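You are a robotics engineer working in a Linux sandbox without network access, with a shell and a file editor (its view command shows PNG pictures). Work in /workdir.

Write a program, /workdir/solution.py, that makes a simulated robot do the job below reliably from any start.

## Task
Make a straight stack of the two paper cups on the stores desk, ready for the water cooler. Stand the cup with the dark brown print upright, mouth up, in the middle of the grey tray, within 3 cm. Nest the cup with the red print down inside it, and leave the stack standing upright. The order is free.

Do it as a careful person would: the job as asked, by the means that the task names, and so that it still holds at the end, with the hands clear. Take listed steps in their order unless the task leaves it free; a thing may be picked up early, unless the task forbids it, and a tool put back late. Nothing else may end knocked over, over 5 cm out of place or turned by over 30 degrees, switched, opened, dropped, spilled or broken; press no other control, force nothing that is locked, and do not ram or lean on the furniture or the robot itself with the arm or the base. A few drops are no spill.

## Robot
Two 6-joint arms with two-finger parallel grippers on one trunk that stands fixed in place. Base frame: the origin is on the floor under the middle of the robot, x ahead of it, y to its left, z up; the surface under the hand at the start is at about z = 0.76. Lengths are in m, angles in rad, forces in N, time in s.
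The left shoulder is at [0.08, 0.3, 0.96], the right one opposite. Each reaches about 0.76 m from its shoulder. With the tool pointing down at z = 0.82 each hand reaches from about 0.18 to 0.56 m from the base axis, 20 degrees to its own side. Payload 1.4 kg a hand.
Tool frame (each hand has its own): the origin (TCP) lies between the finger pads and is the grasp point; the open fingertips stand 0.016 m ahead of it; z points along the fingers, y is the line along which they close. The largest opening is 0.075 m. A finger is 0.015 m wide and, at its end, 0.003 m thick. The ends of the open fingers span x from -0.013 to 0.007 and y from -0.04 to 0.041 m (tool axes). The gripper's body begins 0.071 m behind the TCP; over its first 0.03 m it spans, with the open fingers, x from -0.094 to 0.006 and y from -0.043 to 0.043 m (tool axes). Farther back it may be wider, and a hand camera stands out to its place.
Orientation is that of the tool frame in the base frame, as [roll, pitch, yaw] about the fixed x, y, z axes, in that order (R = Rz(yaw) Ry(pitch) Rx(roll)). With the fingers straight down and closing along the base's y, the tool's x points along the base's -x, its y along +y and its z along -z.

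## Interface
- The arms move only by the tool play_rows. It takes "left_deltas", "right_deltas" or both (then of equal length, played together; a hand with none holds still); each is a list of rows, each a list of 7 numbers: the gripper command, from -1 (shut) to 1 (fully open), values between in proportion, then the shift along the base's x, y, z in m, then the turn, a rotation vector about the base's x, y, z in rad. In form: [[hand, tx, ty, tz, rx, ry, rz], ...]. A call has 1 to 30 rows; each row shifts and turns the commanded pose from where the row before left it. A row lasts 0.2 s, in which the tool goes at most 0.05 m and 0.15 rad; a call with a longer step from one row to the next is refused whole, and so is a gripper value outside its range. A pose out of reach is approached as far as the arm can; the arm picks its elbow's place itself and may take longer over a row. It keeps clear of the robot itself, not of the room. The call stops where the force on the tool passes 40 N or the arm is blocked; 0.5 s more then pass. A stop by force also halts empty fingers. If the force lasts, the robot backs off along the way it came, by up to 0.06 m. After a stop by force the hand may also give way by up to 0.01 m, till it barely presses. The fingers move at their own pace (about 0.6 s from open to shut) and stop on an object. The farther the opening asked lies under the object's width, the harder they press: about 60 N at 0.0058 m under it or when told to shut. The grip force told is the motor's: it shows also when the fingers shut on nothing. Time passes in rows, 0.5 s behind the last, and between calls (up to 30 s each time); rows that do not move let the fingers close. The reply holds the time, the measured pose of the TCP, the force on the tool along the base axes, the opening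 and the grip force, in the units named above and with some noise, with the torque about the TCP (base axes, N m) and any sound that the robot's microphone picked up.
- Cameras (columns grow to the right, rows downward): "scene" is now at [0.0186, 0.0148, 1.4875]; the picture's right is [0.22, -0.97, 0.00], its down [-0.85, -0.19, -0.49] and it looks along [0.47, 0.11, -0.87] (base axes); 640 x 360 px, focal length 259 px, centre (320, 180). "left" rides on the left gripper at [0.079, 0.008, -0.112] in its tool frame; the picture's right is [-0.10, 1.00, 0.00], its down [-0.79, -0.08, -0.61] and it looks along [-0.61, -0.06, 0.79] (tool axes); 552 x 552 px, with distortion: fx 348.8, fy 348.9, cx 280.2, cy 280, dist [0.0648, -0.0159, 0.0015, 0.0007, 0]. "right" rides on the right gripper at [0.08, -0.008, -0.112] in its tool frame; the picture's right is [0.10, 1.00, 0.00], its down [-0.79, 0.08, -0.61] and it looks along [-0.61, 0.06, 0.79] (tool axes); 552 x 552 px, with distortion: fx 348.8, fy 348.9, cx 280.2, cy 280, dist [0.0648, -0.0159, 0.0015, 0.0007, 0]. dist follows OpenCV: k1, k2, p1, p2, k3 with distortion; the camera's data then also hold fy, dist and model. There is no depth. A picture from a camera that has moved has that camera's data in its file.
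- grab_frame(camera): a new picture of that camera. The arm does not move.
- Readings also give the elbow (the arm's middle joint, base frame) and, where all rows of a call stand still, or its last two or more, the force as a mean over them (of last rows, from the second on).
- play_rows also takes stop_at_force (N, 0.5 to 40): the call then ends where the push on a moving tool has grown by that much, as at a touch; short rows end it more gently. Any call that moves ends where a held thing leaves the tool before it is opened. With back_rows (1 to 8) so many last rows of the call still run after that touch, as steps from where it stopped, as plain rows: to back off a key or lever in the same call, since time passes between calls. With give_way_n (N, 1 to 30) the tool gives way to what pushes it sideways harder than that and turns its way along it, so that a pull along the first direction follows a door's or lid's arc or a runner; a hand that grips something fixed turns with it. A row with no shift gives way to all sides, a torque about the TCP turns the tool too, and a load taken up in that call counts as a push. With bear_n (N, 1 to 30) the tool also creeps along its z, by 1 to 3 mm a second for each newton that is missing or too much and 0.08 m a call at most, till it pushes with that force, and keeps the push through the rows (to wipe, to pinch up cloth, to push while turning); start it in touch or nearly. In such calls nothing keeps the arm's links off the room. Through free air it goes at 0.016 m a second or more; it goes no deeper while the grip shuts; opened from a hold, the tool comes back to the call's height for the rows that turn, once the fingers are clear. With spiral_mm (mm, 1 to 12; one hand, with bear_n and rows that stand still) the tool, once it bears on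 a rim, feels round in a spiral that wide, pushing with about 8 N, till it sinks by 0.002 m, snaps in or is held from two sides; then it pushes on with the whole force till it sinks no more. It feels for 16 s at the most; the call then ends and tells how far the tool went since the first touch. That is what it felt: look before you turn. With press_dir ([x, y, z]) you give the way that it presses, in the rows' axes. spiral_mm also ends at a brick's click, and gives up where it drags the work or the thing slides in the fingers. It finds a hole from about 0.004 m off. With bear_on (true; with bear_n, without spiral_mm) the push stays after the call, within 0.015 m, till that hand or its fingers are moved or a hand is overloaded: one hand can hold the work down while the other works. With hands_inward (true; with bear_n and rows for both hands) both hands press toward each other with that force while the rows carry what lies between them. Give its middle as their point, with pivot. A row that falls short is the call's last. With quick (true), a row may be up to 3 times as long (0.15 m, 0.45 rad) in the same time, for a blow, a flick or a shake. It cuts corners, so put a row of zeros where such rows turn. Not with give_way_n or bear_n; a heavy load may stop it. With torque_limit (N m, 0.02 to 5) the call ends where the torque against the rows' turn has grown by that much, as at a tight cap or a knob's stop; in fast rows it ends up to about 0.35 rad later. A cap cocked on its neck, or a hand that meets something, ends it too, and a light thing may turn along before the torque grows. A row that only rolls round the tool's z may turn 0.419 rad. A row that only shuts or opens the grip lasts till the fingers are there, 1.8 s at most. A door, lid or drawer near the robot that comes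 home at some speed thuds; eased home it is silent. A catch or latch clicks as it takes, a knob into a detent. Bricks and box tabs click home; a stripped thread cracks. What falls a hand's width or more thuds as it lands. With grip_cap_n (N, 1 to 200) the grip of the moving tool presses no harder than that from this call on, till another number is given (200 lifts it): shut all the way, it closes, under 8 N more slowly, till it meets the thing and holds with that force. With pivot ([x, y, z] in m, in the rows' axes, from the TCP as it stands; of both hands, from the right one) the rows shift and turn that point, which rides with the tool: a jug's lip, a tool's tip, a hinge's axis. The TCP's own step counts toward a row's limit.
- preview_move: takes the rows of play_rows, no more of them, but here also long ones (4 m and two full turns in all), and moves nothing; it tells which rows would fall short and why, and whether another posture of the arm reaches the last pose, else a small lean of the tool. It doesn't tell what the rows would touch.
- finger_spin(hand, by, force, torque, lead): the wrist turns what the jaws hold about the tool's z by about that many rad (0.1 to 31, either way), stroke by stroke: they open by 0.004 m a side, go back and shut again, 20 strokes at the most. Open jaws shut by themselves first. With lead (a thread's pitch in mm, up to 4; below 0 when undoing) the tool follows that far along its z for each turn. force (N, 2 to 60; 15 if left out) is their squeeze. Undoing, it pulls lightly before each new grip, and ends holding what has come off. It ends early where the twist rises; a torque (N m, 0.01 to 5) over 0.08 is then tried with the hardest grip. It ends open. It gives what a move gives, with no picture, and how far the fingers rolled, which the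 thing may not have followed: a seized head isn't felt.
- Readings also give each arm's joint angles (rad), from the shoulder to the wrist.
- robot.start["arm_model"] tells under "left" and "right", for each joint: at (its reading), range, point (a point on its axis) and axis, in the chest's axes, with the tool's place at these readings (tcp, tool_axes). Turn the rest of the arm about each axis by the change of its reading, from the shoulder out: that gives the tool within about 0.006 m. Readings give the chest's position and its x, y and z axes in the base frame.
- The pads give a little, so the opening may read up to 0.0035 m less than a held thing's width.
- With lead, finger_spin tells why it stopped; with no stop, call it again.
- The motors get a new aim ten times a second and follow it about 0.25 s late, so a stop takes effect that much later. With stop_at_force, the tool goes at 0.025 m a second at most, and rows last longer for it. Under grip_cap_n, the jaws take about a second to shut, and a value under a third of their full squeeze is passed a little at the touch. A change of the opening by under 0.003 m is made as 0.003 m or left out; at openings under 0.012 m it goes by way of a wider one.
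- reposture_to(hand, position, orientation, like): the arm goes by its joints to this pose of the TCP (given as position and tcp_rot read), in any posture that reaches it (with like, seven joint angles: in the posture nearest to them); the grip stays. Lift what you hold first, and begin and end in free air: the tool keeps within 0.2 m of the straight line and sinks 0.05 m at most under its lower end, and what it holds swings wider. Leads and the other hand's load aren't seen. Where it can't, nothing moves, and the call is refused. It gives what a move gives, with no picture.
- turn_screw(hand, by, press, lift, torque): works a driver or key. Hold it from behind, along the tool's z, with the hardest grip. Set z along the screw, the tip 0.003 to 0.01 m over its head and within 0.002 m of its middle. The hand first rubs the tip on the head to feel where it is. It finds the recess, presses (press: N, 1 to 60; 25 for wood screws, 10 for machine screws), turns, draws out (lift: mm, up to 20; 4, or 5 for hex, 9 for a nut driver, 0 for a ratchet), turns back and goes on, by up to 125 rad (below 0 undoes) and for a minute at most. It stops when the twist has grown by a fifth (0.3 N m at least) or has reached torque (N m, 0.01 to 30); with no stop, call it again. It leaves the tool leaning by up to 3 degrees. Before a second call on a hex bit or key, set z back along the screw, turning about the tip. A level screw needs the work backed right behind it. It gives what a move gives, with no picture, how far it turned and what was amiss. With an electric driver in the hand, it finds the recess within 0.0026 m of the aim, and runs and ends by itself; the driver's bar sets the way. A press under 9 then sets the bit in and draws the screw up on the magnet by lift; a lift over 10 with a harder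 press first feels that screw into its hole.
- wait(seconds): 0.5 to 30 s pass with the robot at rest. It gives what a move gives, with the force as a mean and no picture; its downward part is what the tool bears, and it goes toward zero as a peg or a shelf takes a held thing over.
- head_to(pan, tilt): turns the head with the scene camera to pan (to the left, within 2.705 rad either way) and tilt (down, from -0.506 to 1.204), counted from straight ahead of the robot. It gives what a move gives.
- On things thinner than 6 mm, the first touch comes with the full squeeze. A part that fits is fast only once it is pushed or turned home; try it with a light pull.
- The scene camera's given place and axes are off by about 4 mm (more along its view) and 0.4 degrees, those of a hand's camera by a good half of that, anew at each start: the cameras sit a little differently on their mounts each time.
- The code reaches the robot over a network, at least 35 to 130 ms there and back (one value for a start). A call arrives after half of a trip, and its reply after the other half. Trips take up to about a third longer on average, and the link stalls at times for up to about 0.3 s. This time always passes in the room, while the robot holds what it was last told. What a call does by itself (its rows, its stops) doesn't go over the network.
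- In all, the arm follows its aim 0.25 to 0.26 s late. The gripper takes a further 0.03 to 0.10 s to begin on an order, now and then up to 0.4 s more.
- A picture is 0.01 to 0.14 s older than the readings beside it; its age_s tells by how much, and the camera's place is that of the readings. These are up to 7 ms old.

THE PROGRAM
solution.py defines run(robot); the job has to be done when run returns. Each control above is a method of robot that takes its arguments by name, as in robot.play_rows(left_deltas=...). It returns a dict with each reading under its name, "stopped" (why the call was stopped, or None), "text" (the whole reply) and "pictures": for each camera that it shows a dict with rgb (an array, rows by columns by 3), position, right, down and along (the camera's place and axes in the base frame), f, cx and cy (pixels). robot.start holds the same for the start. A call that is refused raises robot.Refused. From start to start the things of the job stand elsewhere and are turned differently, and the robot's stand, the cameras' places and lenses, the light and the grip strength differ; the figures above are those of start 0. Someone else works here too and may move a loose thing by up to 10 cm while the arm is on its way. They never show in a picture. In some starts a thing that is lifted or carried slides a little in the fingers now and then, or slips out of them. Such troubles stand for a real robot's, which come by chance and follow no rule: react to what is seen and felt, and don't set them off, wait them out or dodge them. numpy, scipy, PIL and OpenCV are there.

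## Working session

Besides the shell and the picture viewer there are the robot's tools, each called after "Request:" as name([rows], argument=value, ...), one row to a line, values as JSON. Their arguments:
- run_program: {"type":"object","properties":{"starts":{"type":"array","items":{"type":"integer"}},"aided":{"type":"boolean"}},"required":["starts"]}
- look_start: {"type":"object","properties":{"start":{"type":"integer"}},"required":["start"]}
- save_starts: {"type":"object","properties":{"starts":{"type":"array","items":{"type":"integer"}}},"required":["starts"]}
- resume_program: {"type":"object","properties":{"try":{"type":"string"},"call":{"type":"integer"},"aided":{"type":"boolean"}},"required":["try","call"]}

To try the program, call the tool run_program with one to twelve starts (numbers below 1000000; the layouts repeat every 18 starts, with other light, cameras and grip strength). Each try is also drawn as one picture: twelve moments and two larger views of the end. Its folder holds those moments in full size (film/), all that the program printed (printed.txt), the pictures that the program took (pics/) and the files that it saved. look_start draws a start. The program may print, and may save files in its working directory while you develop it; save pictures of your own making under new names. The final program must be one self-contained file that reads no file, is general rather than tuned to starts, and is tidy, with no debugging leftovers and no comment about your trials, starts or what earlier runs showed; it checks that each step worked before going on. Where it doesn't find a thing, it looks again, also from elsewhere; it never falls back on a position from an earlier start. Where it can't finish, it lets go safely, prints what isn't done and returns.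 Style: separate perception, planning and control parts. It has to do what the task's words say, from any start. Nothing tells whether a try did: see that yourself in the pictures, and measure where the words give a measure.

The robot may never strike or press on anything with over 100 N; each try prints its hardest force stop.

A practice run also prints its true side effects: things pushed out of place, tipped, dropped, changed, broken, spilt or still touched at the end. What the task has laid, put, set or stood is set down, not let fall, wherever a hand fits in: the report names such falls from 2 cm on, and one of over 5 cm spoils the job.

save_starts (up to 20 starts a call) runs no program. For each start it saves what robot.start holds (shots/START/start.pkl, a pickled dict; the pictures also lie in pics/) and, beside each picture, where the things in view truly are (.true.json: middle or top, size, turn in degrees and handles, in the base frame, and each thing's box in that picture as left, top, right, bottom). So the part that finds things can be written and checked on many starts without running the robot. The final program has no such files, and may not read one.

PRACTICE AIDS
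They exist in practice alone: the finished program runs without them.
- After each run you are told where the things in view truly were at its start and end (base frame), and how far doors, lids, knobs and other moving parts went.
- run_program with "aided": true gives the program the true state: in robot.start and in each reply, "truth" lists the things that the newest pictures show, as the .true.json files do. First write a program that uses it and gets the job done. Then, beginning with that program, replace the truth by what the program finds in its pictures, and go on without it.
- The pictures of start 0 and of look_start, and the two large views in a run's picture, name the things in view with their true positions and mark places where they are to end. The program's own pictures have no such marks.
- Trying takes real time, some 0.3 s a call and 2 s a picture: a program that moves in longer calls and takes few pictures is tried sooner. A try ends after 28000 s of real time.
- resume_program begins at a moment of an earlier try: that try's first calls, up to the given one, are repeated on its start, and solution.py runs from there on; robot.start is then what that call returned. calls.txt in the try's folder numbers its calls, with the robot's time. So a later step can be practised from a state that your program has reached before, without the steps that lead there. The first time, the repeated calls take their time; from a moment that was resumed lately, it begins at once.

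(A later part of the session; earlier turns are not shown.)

```bash
cd /workdir; ls runs runs/003_start0 runs/003_start0/pics | head -70; head -c 7000 runs/003_start0/printed.txt
```

```text
runs:
003_start0

runs/003_start0:
calls.txt
film
film.png
log.pkl
pics
printed.txt
solution.py

runs/003_start0/pics:
000_left.json
000_left.png
000_right.json
000_right.png
000_scene.json
000_scene.png
004_scene.json
004_scene.png
008_scene.json
008_scene.png
009_left.json
009_left.png
012_left.json
012_left.png
015_left.json
015_left.png
017_scene.json
017_scene.png
018_left.json
018_left.png
021_left.json
021_left.png
023_scene.json
023_scene.png
027_scene.json
027_scene.png
028_left.json
028_left.png
031_left.json
031_left.png
034_left.json
034_left.png
036_scene.json
036_scene.png
037_left.json
037_left.png
040_left.json
040_left.png
042_scene.json
042_scene.png
046_scene.json
046_scene.png
047_left.json
047_left.png
050_left.json
050_left.png
053_left.json
053_left.png
055_scene.json
055_scene.png
056_left.json
056_left.png
059_left.json
059_left.png
061_scene.json
061_scene.png
065_scene.json
<class 'list'> [{'name': 'paper cup', 'centre': [0.371, 0.194, 0.816], 'size': [0.09, 0.088, 0.112], 'yaw': -123.0, 'tilt': 0, 'foot_top_z': [0.76, 0.872]}, {'name': 'count parts tray', 'top': [0.4, -0.016, 0.764], 'size': [0.17, 0.12], 'yaw': 162.0}, {'name': 'paper cup', 'centre': [0.563, -0.193, 0.816], 'size':
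  move left asked [ 0.  0. 65.] err mm [-2.1 -1.  -5.6] deg [ 0.0087  0.8594 -0.1719] F [-5.0, 0.8, -2.9] pics []
  move left asked [2.1 1.  5.6] err mm [0.4 0.4 0.6] deg [ 0.0005  0.0573 -0.    ] F [0.5, -0.3, -1.4] pics []
  move left asked [-0.4 -0.4 -0.6] err mm [0.6 0.2 0.5] deg [0. 0. 0.] F [0.7, -0.7, -2.1] pics []
t: 2.9
left_position: [0.3982, 0.2981, 0.9505]
left_tcp_rot: [-3.136, 0.003, 3.133]
left_force: [0.7, -0.7, -2.1]
left_moment: [0.02, -0.04, 0.01]
left_gripper_width: 0.075
left_finger_force: 0.1
left_joint angles: [0.003, 0.428, 0.0, 1.421, 1.292, 1.566, -0.005]
left_elbow: [0.1901, 0.3001, 1.1998]
right_position: [0.3962, -0.2996, 0.8844]
right_tcp_rot: [-3.137, -0.003, -3.133]
right_force: [0.2, 0.4, 0.1]
right_moment: [0.0, -0.03, 0.03]
right_gripper_width: 0.075
right_finger_force: 0.0
right_joint angles: [0.005, 0.468, 0.0, 1.628, 1.047, 1.576, -0.003]
right_elbow: [0.1991, -0.2991, 1.1959]
left joints allow a turn about the tool's z of: [2.094, -2.094]
chest position: [-0.0001, -0.0001, 0.96]
chest axes: [[1.0, 0.0, 0.0], [0.0, 1.0, 0.0], [0.0, 0.0, 1.0]]
head pan, tilt: [0.225, 1.063]
before [([0.371, 0.194, 0.816], 0, -123.0), ([0.563, -0.193, 0.816], 0, 68.0)]
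theta 25 [-0.1146  0.0459  2.0288  0.6581 -0.1988  0.145   0.193 ]
  grip 0.2 0.045 0.0
  move left asked [-13.2212 -62.2471 -28.9   ] err mm [0.4212 2.9471 2.4   ] deg [-0.2235 -0.245   1.0029] F [4.0, -0.1, 1.5] pics []
  move left asked [-0.4212 -2.9471 -2.4   ] err mm [ 0.0212 -0.3529  2.1   ] deg [-0.0916 -0.3397 -0.1851] F [2.2, 1.0, 0.9] pics []
hover25 [([0.371, 0.194, 0.816], 0, -123.0), ([0.563, -0.193, 0.816], 0, 68.0)]
  move left asked [ -0.0212   0.3529 -52.1   ] err mm [ 1.1212 -0.3529  3.8   ] deg [-0.0854 -0.6986 -0.3083] F [2.2, -0.8, 2.7] pics []
  move left asked [-1.1212  0.3529 -3.8   ] err mm [-0.7788  0.5471 -1.9   ] deg [ 0.0626  0.2121 -0.0133] F [0.7, -0.7, -0.1] pics []
at25 [([0.371, 0.194, 0.816], 0, -123.0), ([0.563, -0.193, 0.816], 0, 68.0)]
  grip -1 0.0032 18.8
shut25 [([0.372, 0.195, 0.817], 1, -123.0), ([0.563, -0.193, 0.816], 0, 68.0)]
  move left asked [ 1.4788  1.1529 52.3   ] err mm [-1.4788 -0.2529 -6.9   ] deg [ 0.2077  1.1233 -0.0603] F [0.9, 0.3, -2.3] pics []
0.0034
lift25 [([0.371, 0.197, 0.861], 1, -123.0), ([0.563, -0.193, 0.816], 0, 68.0)]
  move left asked [  1.4788   0.2529 -43.1   ] err mm [ 3.0212 -0.0529  8.7   ] deg [ 0.0566 -1.1547 -0.0134] F [0.8, 0.1, 1.8] pics []
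  grip -0.2 0.0304 0.1
open25 [([0.38, 0.198, 0.816], 0, -123.0), ([0.563, -0.193, 0.816], 0, 68.0)]
  move left asked [-3.2212 -0.1471 61.6   ] err mm [-1.2788  0.6471 -7.4   ] deg [0.0947 0.9166 0.0877] F [-2.3, -0.2, -3.6] pics []
before [([0.38, 0.198, 0.816], 0, -123.0), ([0.563, -0.193, 0.816], 0, 68.0)]
theta 45 [-0.0641 -0.1789  2.3823  0.1794 -0.2573  0.0904  0.2687]
  grip 0.2 0.0454 0.0
  move left asked [  9.9469   3.9268 -12.7   ] err mm [2.2531 0.3732 4.1   ] deg [ 0.4084 -0.3158 -0.441 ] F [4.4, -1.3, 1.2] pics []
  move left asked [-2.2531 -0.3732 -4.1   ] err mm [ 0.3531 -0.4268 -0.1   ] deg [-0.1888 -0.1997  0.2724] F [4.1, -0.1, 2.1] pics []
hover45 [([0.38, 0.198, 0.816], 0, -123.0), ([0.563, -0.193, 0.816], 0, 68.0)]
  move left asked [ -0.3531   0.4268 -49.9   ] err mm [0.3531 0.0732 3.9   ] deg [-0.2422 -0.7143  0.3122] F [-0.2, -0.4, 3.0] pics []
  move left asked [-0.3531 -0.0732 -3.9   ] err mm [-1.7469 -0.2268 -3.5   ] deg [-0.0332  0.4127 -0.0305] F [-2.1, -0.5, 1.0] pics []
at45 [([0.38, 0.198, 0.816], 0, -123.0), ([0.563, -0.193, 0.816], 0, 68.0)]
  grip -1 0.0045 17.5
shut45 [([0.381, 0.199, 0.817], 1, -123.0), ([0.563, -0.193, 0.816], 0, 68.0)]
  move left asked [ 1.8469  0.6268 53.2   ] err mm [-2.4469  0.1732 -6.8   ] deg [-0.1922  1.1415 -0.0794] F [0.8, -0.2, -2.6] pics []
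0.0044
lift45 [([0.379, 0.201, 0.862], 1, -123.0), ([0.563, -0.193, 0.816], 0, 68.0)]
  move left asked [  2.4469  -0.1732 -43.2   ] err mm [3.2531 1.2732 8.3   ] deg [ 0.2761 -0.9888 -0.0371] F [0.3, 0.7, 2.5] pics []
  grip -0.2 0.0304 0.0
open45 [([0.389, 0.204, 0.816], 0, -123.0), ([0.563, -0.193, 0.816], 0, 68.0)]
  move left asked [-2.5531 -1.5732 62.4   ] err mm [-1.0469  0.1732 -7.4   ] deg [ 0.4693  0.1993 -0.0821] F [-1.9, 0.6, -2.8] pics []
before [([0.389, 0.204, 0.816], 0, -123.0), ([0.563, -0.193, 0.816], 0, 68.0)]
theta 55 [-0.0302 -0.2367  2.5452 -0.1044 -0.2765  0.049   0.3064]
  grip 0.2 0.0454 0.1
  move left asked [  9.2096   6.543  -13.1   ] err mm [ 2.2904 -0.443   4.4   ] deg [ 0.3627 -0.1371 -0.1821] F [3.3, -0.5, 1.8] pics []
  move left asked [-2.2904  0.443  -4.4   ] err mm [-0.3096  0.657   0.8   ] deg [-0.1455 -0.1934 -0.0792] F [4.1, 1.7, 1.5] pics []
hover55 [([0.389, 0.204, 0.816], 0, -123.0), ([0.563, -0.193, 0.816], 0, 68.0)]
  move left asked [  0.3096  -0.657  -50.8   ] err mm [-0.0096 -0.243   2.2   ] deg [-0.1224 -0.5996  0.1857] F [-0.1, 1.4, 3.8] pics []
  move left asked [ 0.0096  0.243  -2.2   ] err mm [-1.1096  0.257  -1.5   ] deg [-0.1025  0.2051  0.2077] F [-1.6, -0.6, 1.1] pics []
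at55 [([0.389, 0.204, 0.816], 0, -123.0), ([0.563, -0.193, 0.816], 0, 68.0)]
  grip -1 0.0052 18.1
shut55 [([0.39, 0.206, 0.817], 2, -123.0), ([0.563, -0.193, 0.816], 0, 68.0)]
  move left asked [ 1.3096  0.243  52.    ] err mm [-1.8096  0.257  -4.5   ] deg [-0.0854  1.0098  0.2305] F [0.2, 0.1, -4.2] pics []
0.0051
lift55 [([0.389, 0.207, 0.864], 1, -123.0), ([0.563, -0.193, 0.816], 0, 68.0)]
  move left asked [  1.8096  -0.257  -45.5   ] err mm [ 2.6904 -0.543   7.    ] deg [ 0.1814 -0.8077 -0.2057] F [-2.9, 1.2, 2.1] pics []
  grip -0.2 0.0301 0.1
open55 [([0.397, 0.207, 0.816], 0, -123.0), ([0.563, -0.193, 0.816], 0, 68.0)]
  move left asked [-2.9904  0.243  63.8   ] err mm [-1.5096  0.557  -6.1   ] deg [ 0.1979  0.1713 -0.1757] F [1.4, 0.2, -2.5] pics []
before [([0.397, 0.207, 0.816], 0, -123.0), ([0.563, -0.193, 0.816], 0, 68.0)]
theta 0 [-0.107   0.5133  1.4126  1.2355 -0.1206  0.1631  0.0862]
  grip 0.2 0.0451 0.0
  move left asked [  9.29     2.9187 -14.2   ] err mm [ 1.21   -0.0187  6.7   ] deg [-0.3175 -0.8638  0.5905] F [-7.7, 1.5, -2.1] pics []
  move left asked [-1.21    0.0187 -6.7   ] err mm [ 0.61   -0.6187  0.8   ] deg [-0.2194 -0.0582 -0.0966] F [-1.5, 0.8, 1.0] pics []
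hover0 [([0.397, 0.207, 0.816], 0, -123.0), ([0.563, -0.193, 0.816], 0, 68.0)]
  move left asked [ -0.61     0.6187 -50.8   ] err mm [0.81   0.9813 2.2   ] deg [ 0.3329 -0.2109 -0.096 ] F [1.2, -0.2, 1.2] pics []
  move left asked [-0.81   -0.9813 -2.2   ] err mm [-0.09    1.6813 -1.2   ] deg [0.1329 0.1417 0.0181] F [-6.2, -0.1, 0.4] pics []
at0 [([0.397, 0.207, 0.816], 0, -123.0), ([0.563, -0.193, 0.816], 0, 68.0)]
  grip -1 0.0047 14.1
shut0 [(
```

```bash
cd /workdir; cat > dev/sheet.py <<'E'
import sys,cv2,numpy as np
out=sys.argv[1];cols=int(sys.argv[2]);scale=float(sys.argv[3]);fs=sys.argv[4:]
ims=[]
for f in fs:
    im=cv2.resize(cv2.imread(f),None,fx=scale,fy=scale,interpolation=cv2.INTER_AREA if scale<1 else cv2.INTER_CUBIC)
    cv2.putText(im,f.split('/')[-1][:-4],(4,16),0,0.5,(0,255,255),1);ims.append(im)
h=max(i.shape[0] for i in ims);w=max(i.shape[1] for i in ims)
ims=[cv2.copyMakeBorder(i,0,h-i.shape[0],0,w-i.shape[1],0) for i in ims]
while len(ims)%cols: ims.append(ims[0]*0)
cv2.imwrite(out,np.vstack([np.hstack(ims[j:j+cols]) for j in range(0,len(ims),cols)]))
E
P=runs/003_start0/pics; python3 dev/sheet.py pics/a.png 4 0.62 $P/009_left.png $P/028_left.png $P/047_left.png $P/066_left.png $P/018_left.png $P/037_left.png $P/056_left.png $P/075_left.png; head -20 runs/003_start0/calls.txt | cut -c1-200
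```

```text
1 1.2 s play_rows
2 2.0 s play_rows
3 2.9 s play_rows
4 3.0 s grab_frame
5 4.1 s play_rows
6 5.7 s play_rows
7 6.6 s play_rows
8 6.7 s grab_frame
9 6.9 s grab_frame
10 8.3 s play_rows
11 9.3 s play_rows
12 9.5 s grab_frame
13 13.5 s play_rows
14 13.7 s grab_frame
15 15.6 s play_rows
16 15.7 s grab_frame
17 15.9 s grab_frame
18 17.5 s play_rows
19 18.6 s play_rows
20 18.8 s grab_frame
```

View /workdir/pics/a.png

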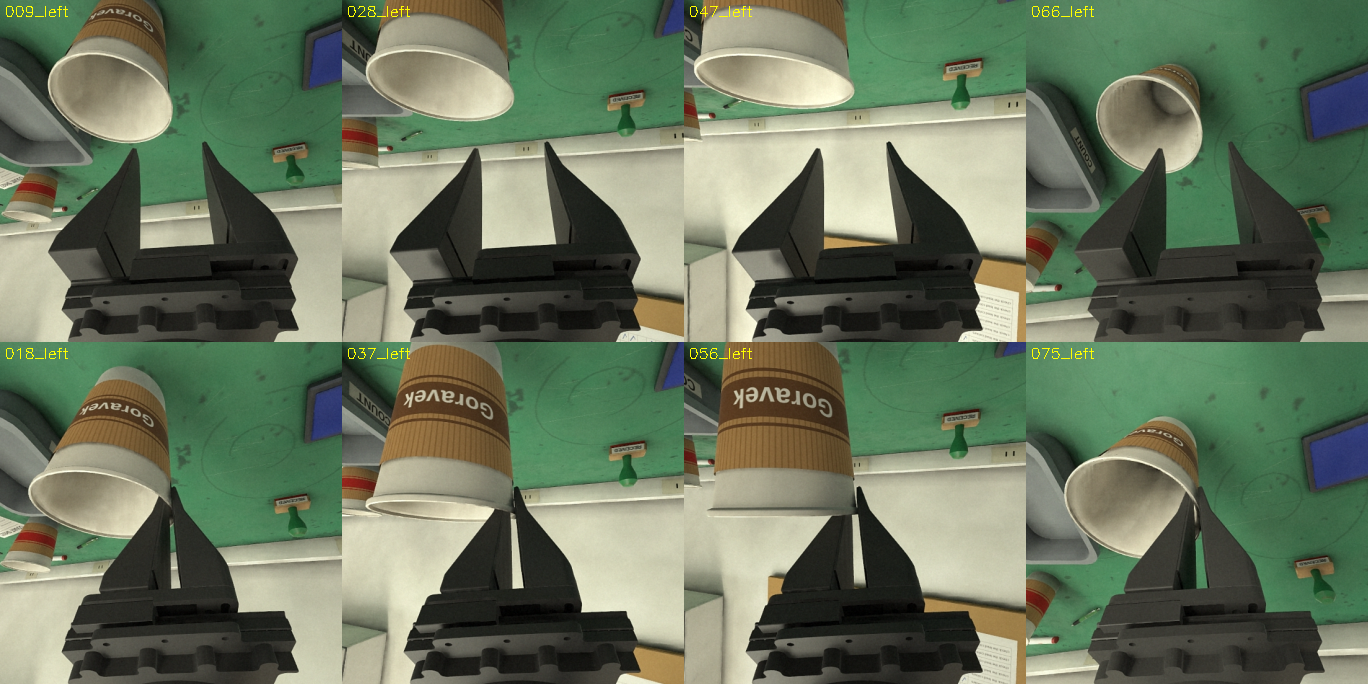

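View /workdir/runs/003_start0/film.png

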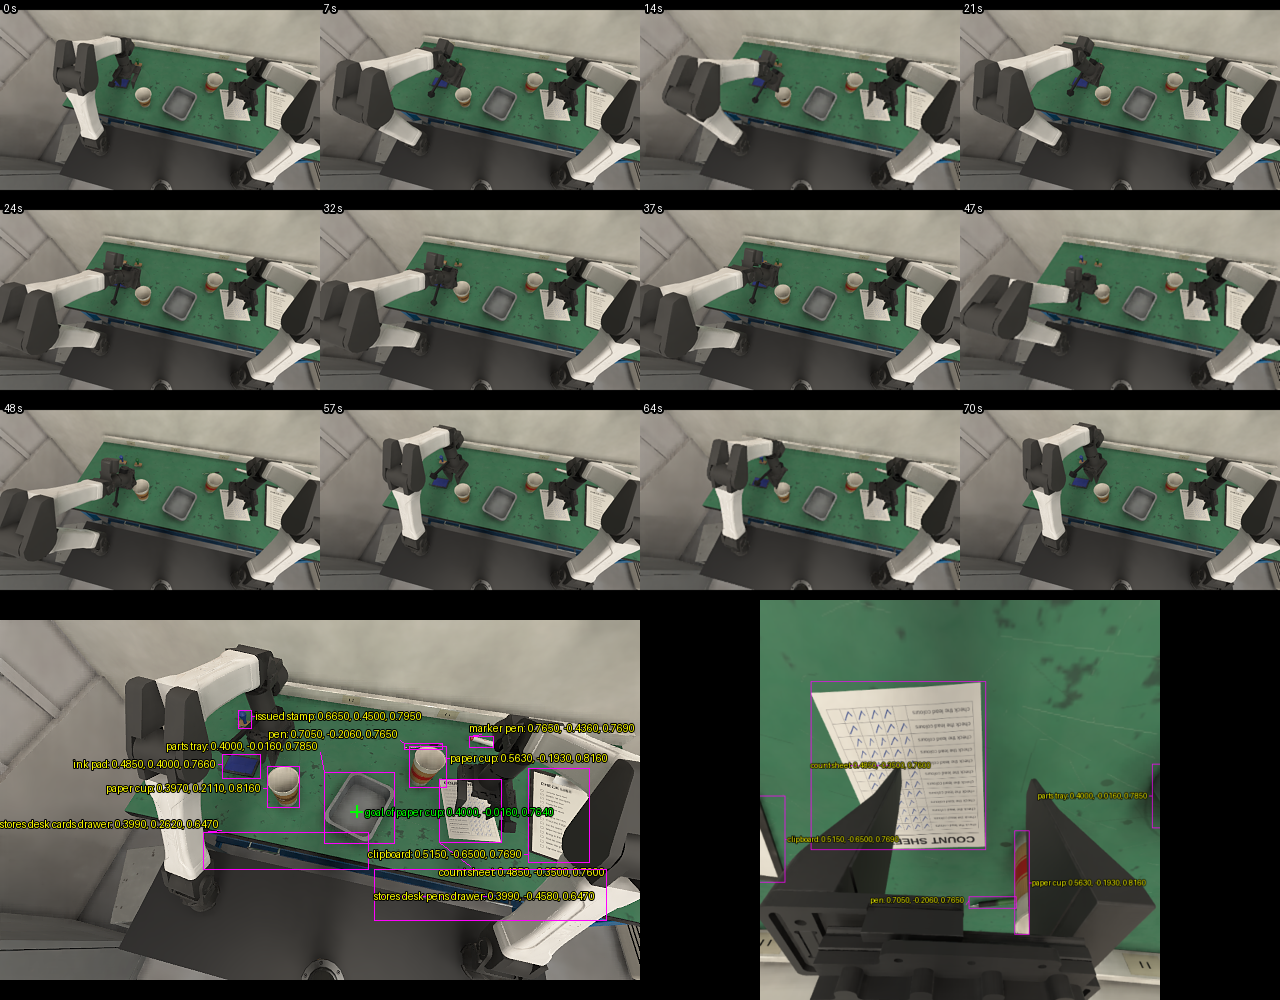

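```bash
cd /workdir; P=runs/003_start0/pics; python3 - <<'E'
import cv2,numpy as np
P='runs/003_start0/pics/'
a=cv2.imread(P+'018_left.png')[20:340,20:340];b=cv2.imread(P+'056_left.png')[0:320,0:320]
s=cv2.imread(P+'036_scene.png')[100:228,220:476]
cv2.imwrite('pics/a.png',np.vstack([cv2.resize(np.hstack([a,b]),None,fx=2,fy=2,interpolation=cv2.INTER_CUBIC),cv2.resize(s,None,fx=5,fy=5,interpolation=cv2.INTER_CUBIC)]))
E
```

```text
(no output)
```

View /workdir/pics/a.png

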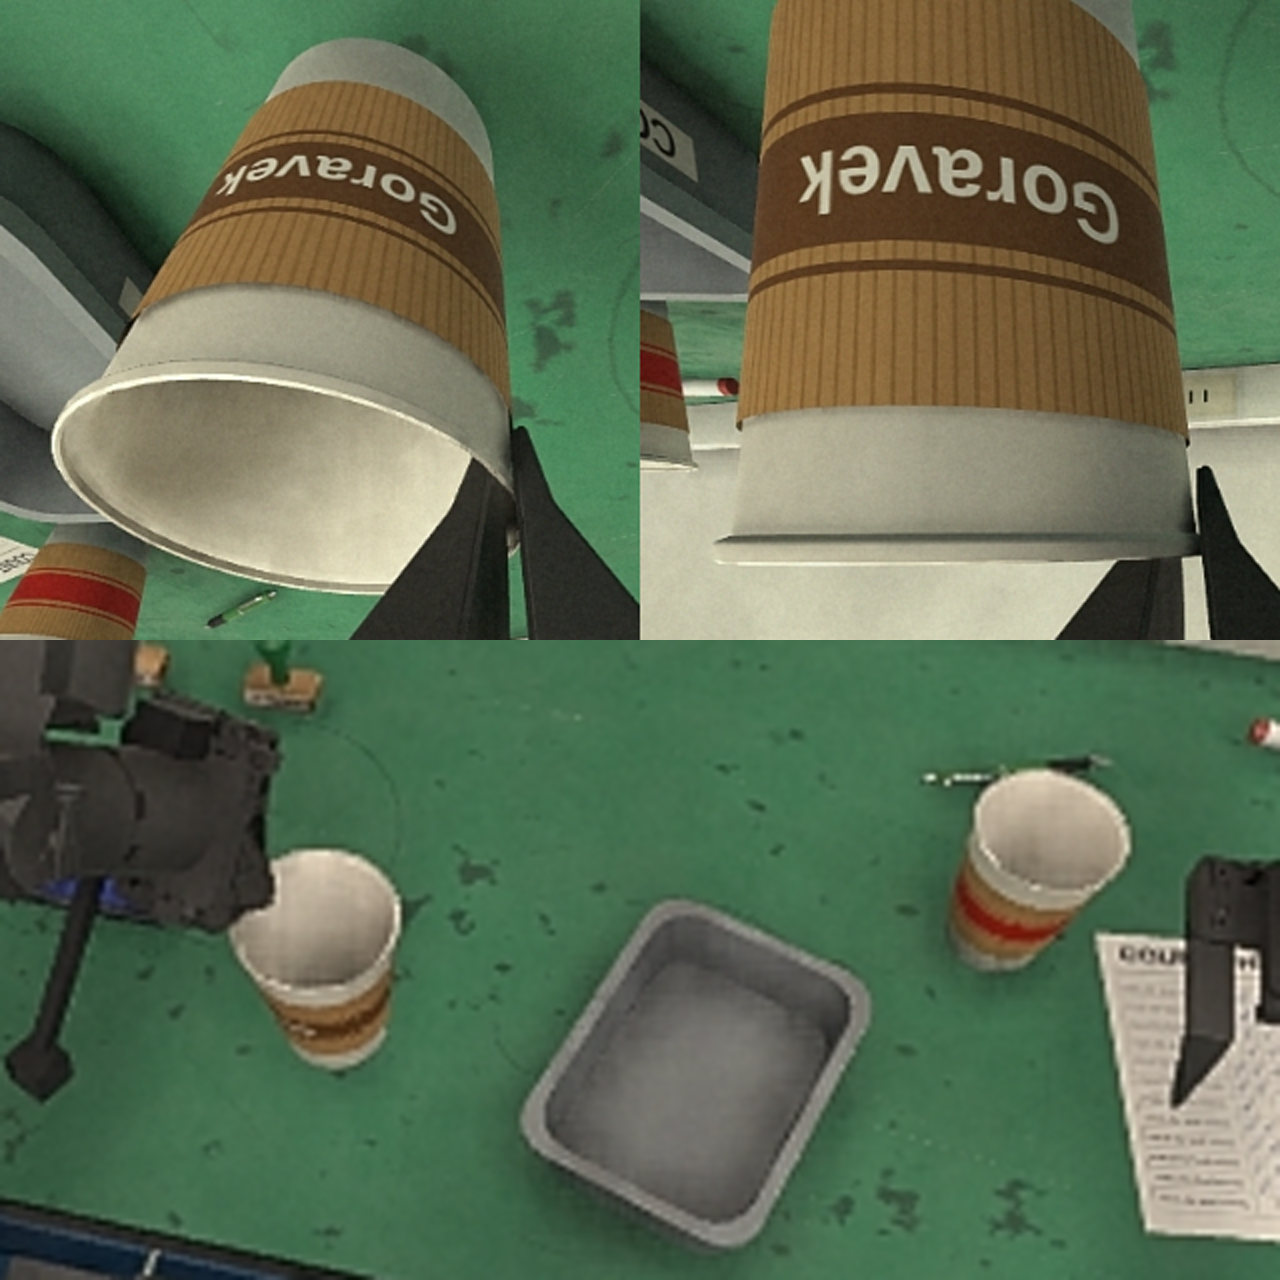

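```bash
cd /workdir/dev; cat > stats.py <<'E'
import json,pickle,os,cv2,numpy as np,glob
np.set_printoptions(precision=2,suppress=True,linewidth=200)
def proj(p,P):
    d=P-p['position'];return np.stack([d@p['right'],d@p['down']],-1)/(d@p['along'])[...,None]*p['f']+[p['cx']-.5,p['cy']-.5]
for i in range(18):
    if not os.path.exists(f'../shots/{i}/start.pkl'): continue
    s=pickle.load(open(f'../shots/{i}/start.pkl','rb'));p=s['pictures']['scene']
    t=json.load(open(f'../shots/{i}/pics/000_scene.true.json'))['things']
    im=p['rgb'].astype(np.float32)+4
    F=np.dstack([np.log(im[...,0]/im[...,1]),np.log(im[...,2]/im[...,1]),im.mean(2)])
    green=(F[...,0]<-0.3)&(F[...,1]<-0.1)
    neu=(abs(F[...,0])<0.18)&(abs(F[...,1])<0.2)&(F[...,2]>90)&(F[...,2]<245)
    out=f"{i:2d} green {np.median(F[green],0)} neu {np.median(F[neu],0)}"
    def at(P):
        u=proj(p,np.array(P,float));return np.median(F[int(u[1])-1:int(u[1])+3,int(u[0])-1:int(u[0])+3].reshape(-1,3),0)
    for th in t:
        if th['name']=='parts tray': out+=f" tray {at(th['centre'][:2]+[0.79])}"
        if th['name']=='paper cup' and 'box' in th:
            b=th['box'];R=F[b[1]:b[3],b[0]:b[2]].reshape(-1,3);w=R[R[:,0]>0.2]
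            out+=f" cup {at(th['centre'][:2]+[0.872])} u50,90 {np.percentile(w[:,0],[30,90])} v {np.median(w[:,1]):.2f}"
    print(out)
E
python3 stats.py
```

```text
 0 green [-0.49 -0.33 88.33] neu [  0.05  -0.09 158.  ] cup [  0.08  -0.13 168.  ] u50,90 [0.24 0.42] v -0.45 cup [  0.08  -0.14 155.33] u50,90 [0.3  1.24] v -0.48 tray [  0.01  -0.05 118.67]
 1 green [ -0.56  -0.22 106.33] neu [ -0.04   0.01 161.  ] cup [ -0.02  -0.03 199.67] u50,90 [0.23 0.3 ] v -0.46 cup [ -0.03  -0.01 172.83] u50,90 [0.31 0.53] v -0.28 tray [ -0.07   0.04 140.33]
 2 green [-0.55 -0.3  77.33] neu [  0.    -0.07 137.33] cup [  0.02  -0.09 162.  ] u50,90 [0.23 0.36] v -0.47 cup [ 0.03 -0.11 91.83] u50,90 [0.32 0.92] v -0.43 tray [ -0.04  -0.01 105.33]
 3 green [-0.48 -0.27 92.67] neu [  0.06  -0.05 168.33] cup [  0.09  -0.07 194.67] u50,90 [0.28 0.43] v -0.44 cup [  0.08  -0.08 193.83] u50,90 [0.33 0.66] v -0.37 tray [  0.02   0.01 127.5 ]
 4 green [ -0.5   -0.25 102.67] neu [  0.03  -0.02 173.33] cup [  0.05  -0.04 200.17] u50,90 [0.23 0.38] v -0.39 cup [  0.05  -0.03 176.83] u50,90 [0.31 0.92] v -0.33 tray [ -0.02   0.04 137.17]
 5 green [ -0.49  -0.32 108.33] neu [  0.04  -0.08 183.33] cup [  0.06  -0.11 224.17] u50,90 [0.24 0.41] v -0.48 cup [  0.05  -0.1  189.17] u50,90 [0.31 1.11] v -0.42 tray [  0.01  -0.04 152.5 ]
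 6 green [ -0.49  -0.3  111.67] neu [  0.03  -0.05 167.  ] cup [  0.06  -0.1  200.83] u50,90 [0.25 0.45] v -0.39 cup [  0.07  -0.12 117.  ] u50,90 [0.3  1.09] v -0.41 tray [ -0.01  -0.01 148.67]
 7 green [-0.54 -0.28 90.  ] neu [  0.    -0.04 153.  ] cup [  0.02  -0.08 156.67] u50,90 [0.23 0.35] v -0.47 cup [  0.02  -0.08 161.67] u50,90 [0.31 1.04] v -0.41 tray [ -0.04   0.02 121.17]
 9 green [-0.58 -0.26 97.33] neu [ -0.03  -0.02 162.67] cup [  0.    -0.06 181.83] u50,90 [0.23 0.35] v -0.50 cup [  0.    -0.07 183.67] u50,90 [0.31 0.87] v -0.36 tray [ -0.07   0.02 133.  ]
10 green [-0.47 -0.32 94.  ] neu [  0.04  -0.08 159.67] cup [  0.07  -0.11 177.33] u50,90 [0.23 0.32] v -0.45 cup [  0.08  -0.13 122.67] u50,90 [0.33 0.95] v -0.43 tray [-0.02 -0.07 48.  ]
11 green [ -0.47  -0.3  116.  ] neu [  0.07  -0.1  197.33] cup [  0.08  -0.11 216.83] u50,90 [0.28 0.45] v -0.41 cup [  0.1   -0.13 204.67] u50,90 [0.31 1.32] v -0.48 tray [  0.03  -0.02 155.17]
12 green [-0.56 -0.23 88.33] neu [ -0.02  -0.01 171.67] cup [-0.02  0.02 59.5 ] u50,90 [0.22 0.33] v -0.52 cup [  0.01  -0.03 173.17] u50,90 [0.29 1.01] v -0.36 tray [ -0.05   0.05 116.17]
13 green [-0.49 -0.31 82.67] neu [  0.06  -0.08 157.33] cup [  0.07  -0.1  163.83] u50,90 [0.26 0.45] v -0.47 tray [  0.03  -0.02 101.83]
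14 green [ -0.56  -0.27 103.  ] neu [ -0.05  -0.03 171.33] cup [ -0.02  -0.07 189.5 ] u50,90 [0.21 0.34] v -0.50 cup [ -0.03  -0.06 158.  ] u50,90 [0.32 0.81] v -0.35 tray [ -0.09   0.01 133.83]
15 green [-0.5  -0.3  77.33] neu [  0.04  -0.06 147.  ] cup [  0.07  -0.09 147.17] u50,90 [0.25 0.41] v -0.43 cup [  0.07  -0.09 133.5 ] u50,90 [0.33 0.72] v -0.35 tray [  0.01   0.   103.67]
16 green [-0.5  -0.28 70.67] neu [  0.03  -0.04 121.67] cup [  0.07  -0.07 126.5 ] u50,90 [0.25 0.44] v -0.46 cup [  0.06  -0.06 120.  ] u50,90 [0.3  1.23] v -0.41 tray [ 0.02  0.01 98.5 ]
17 green [-0.53 -0.25 94.  ] neu [  0.01  -0.02 172.  ] cup [  0.03  -0.04 203.33] u50,90 [0.22 0.35] v -0.43 cup [  0.02  -0.03 188.67] u50,90 [0.31 1.07] v -0.36 tray [ -0.04   0.03 125.67]
```

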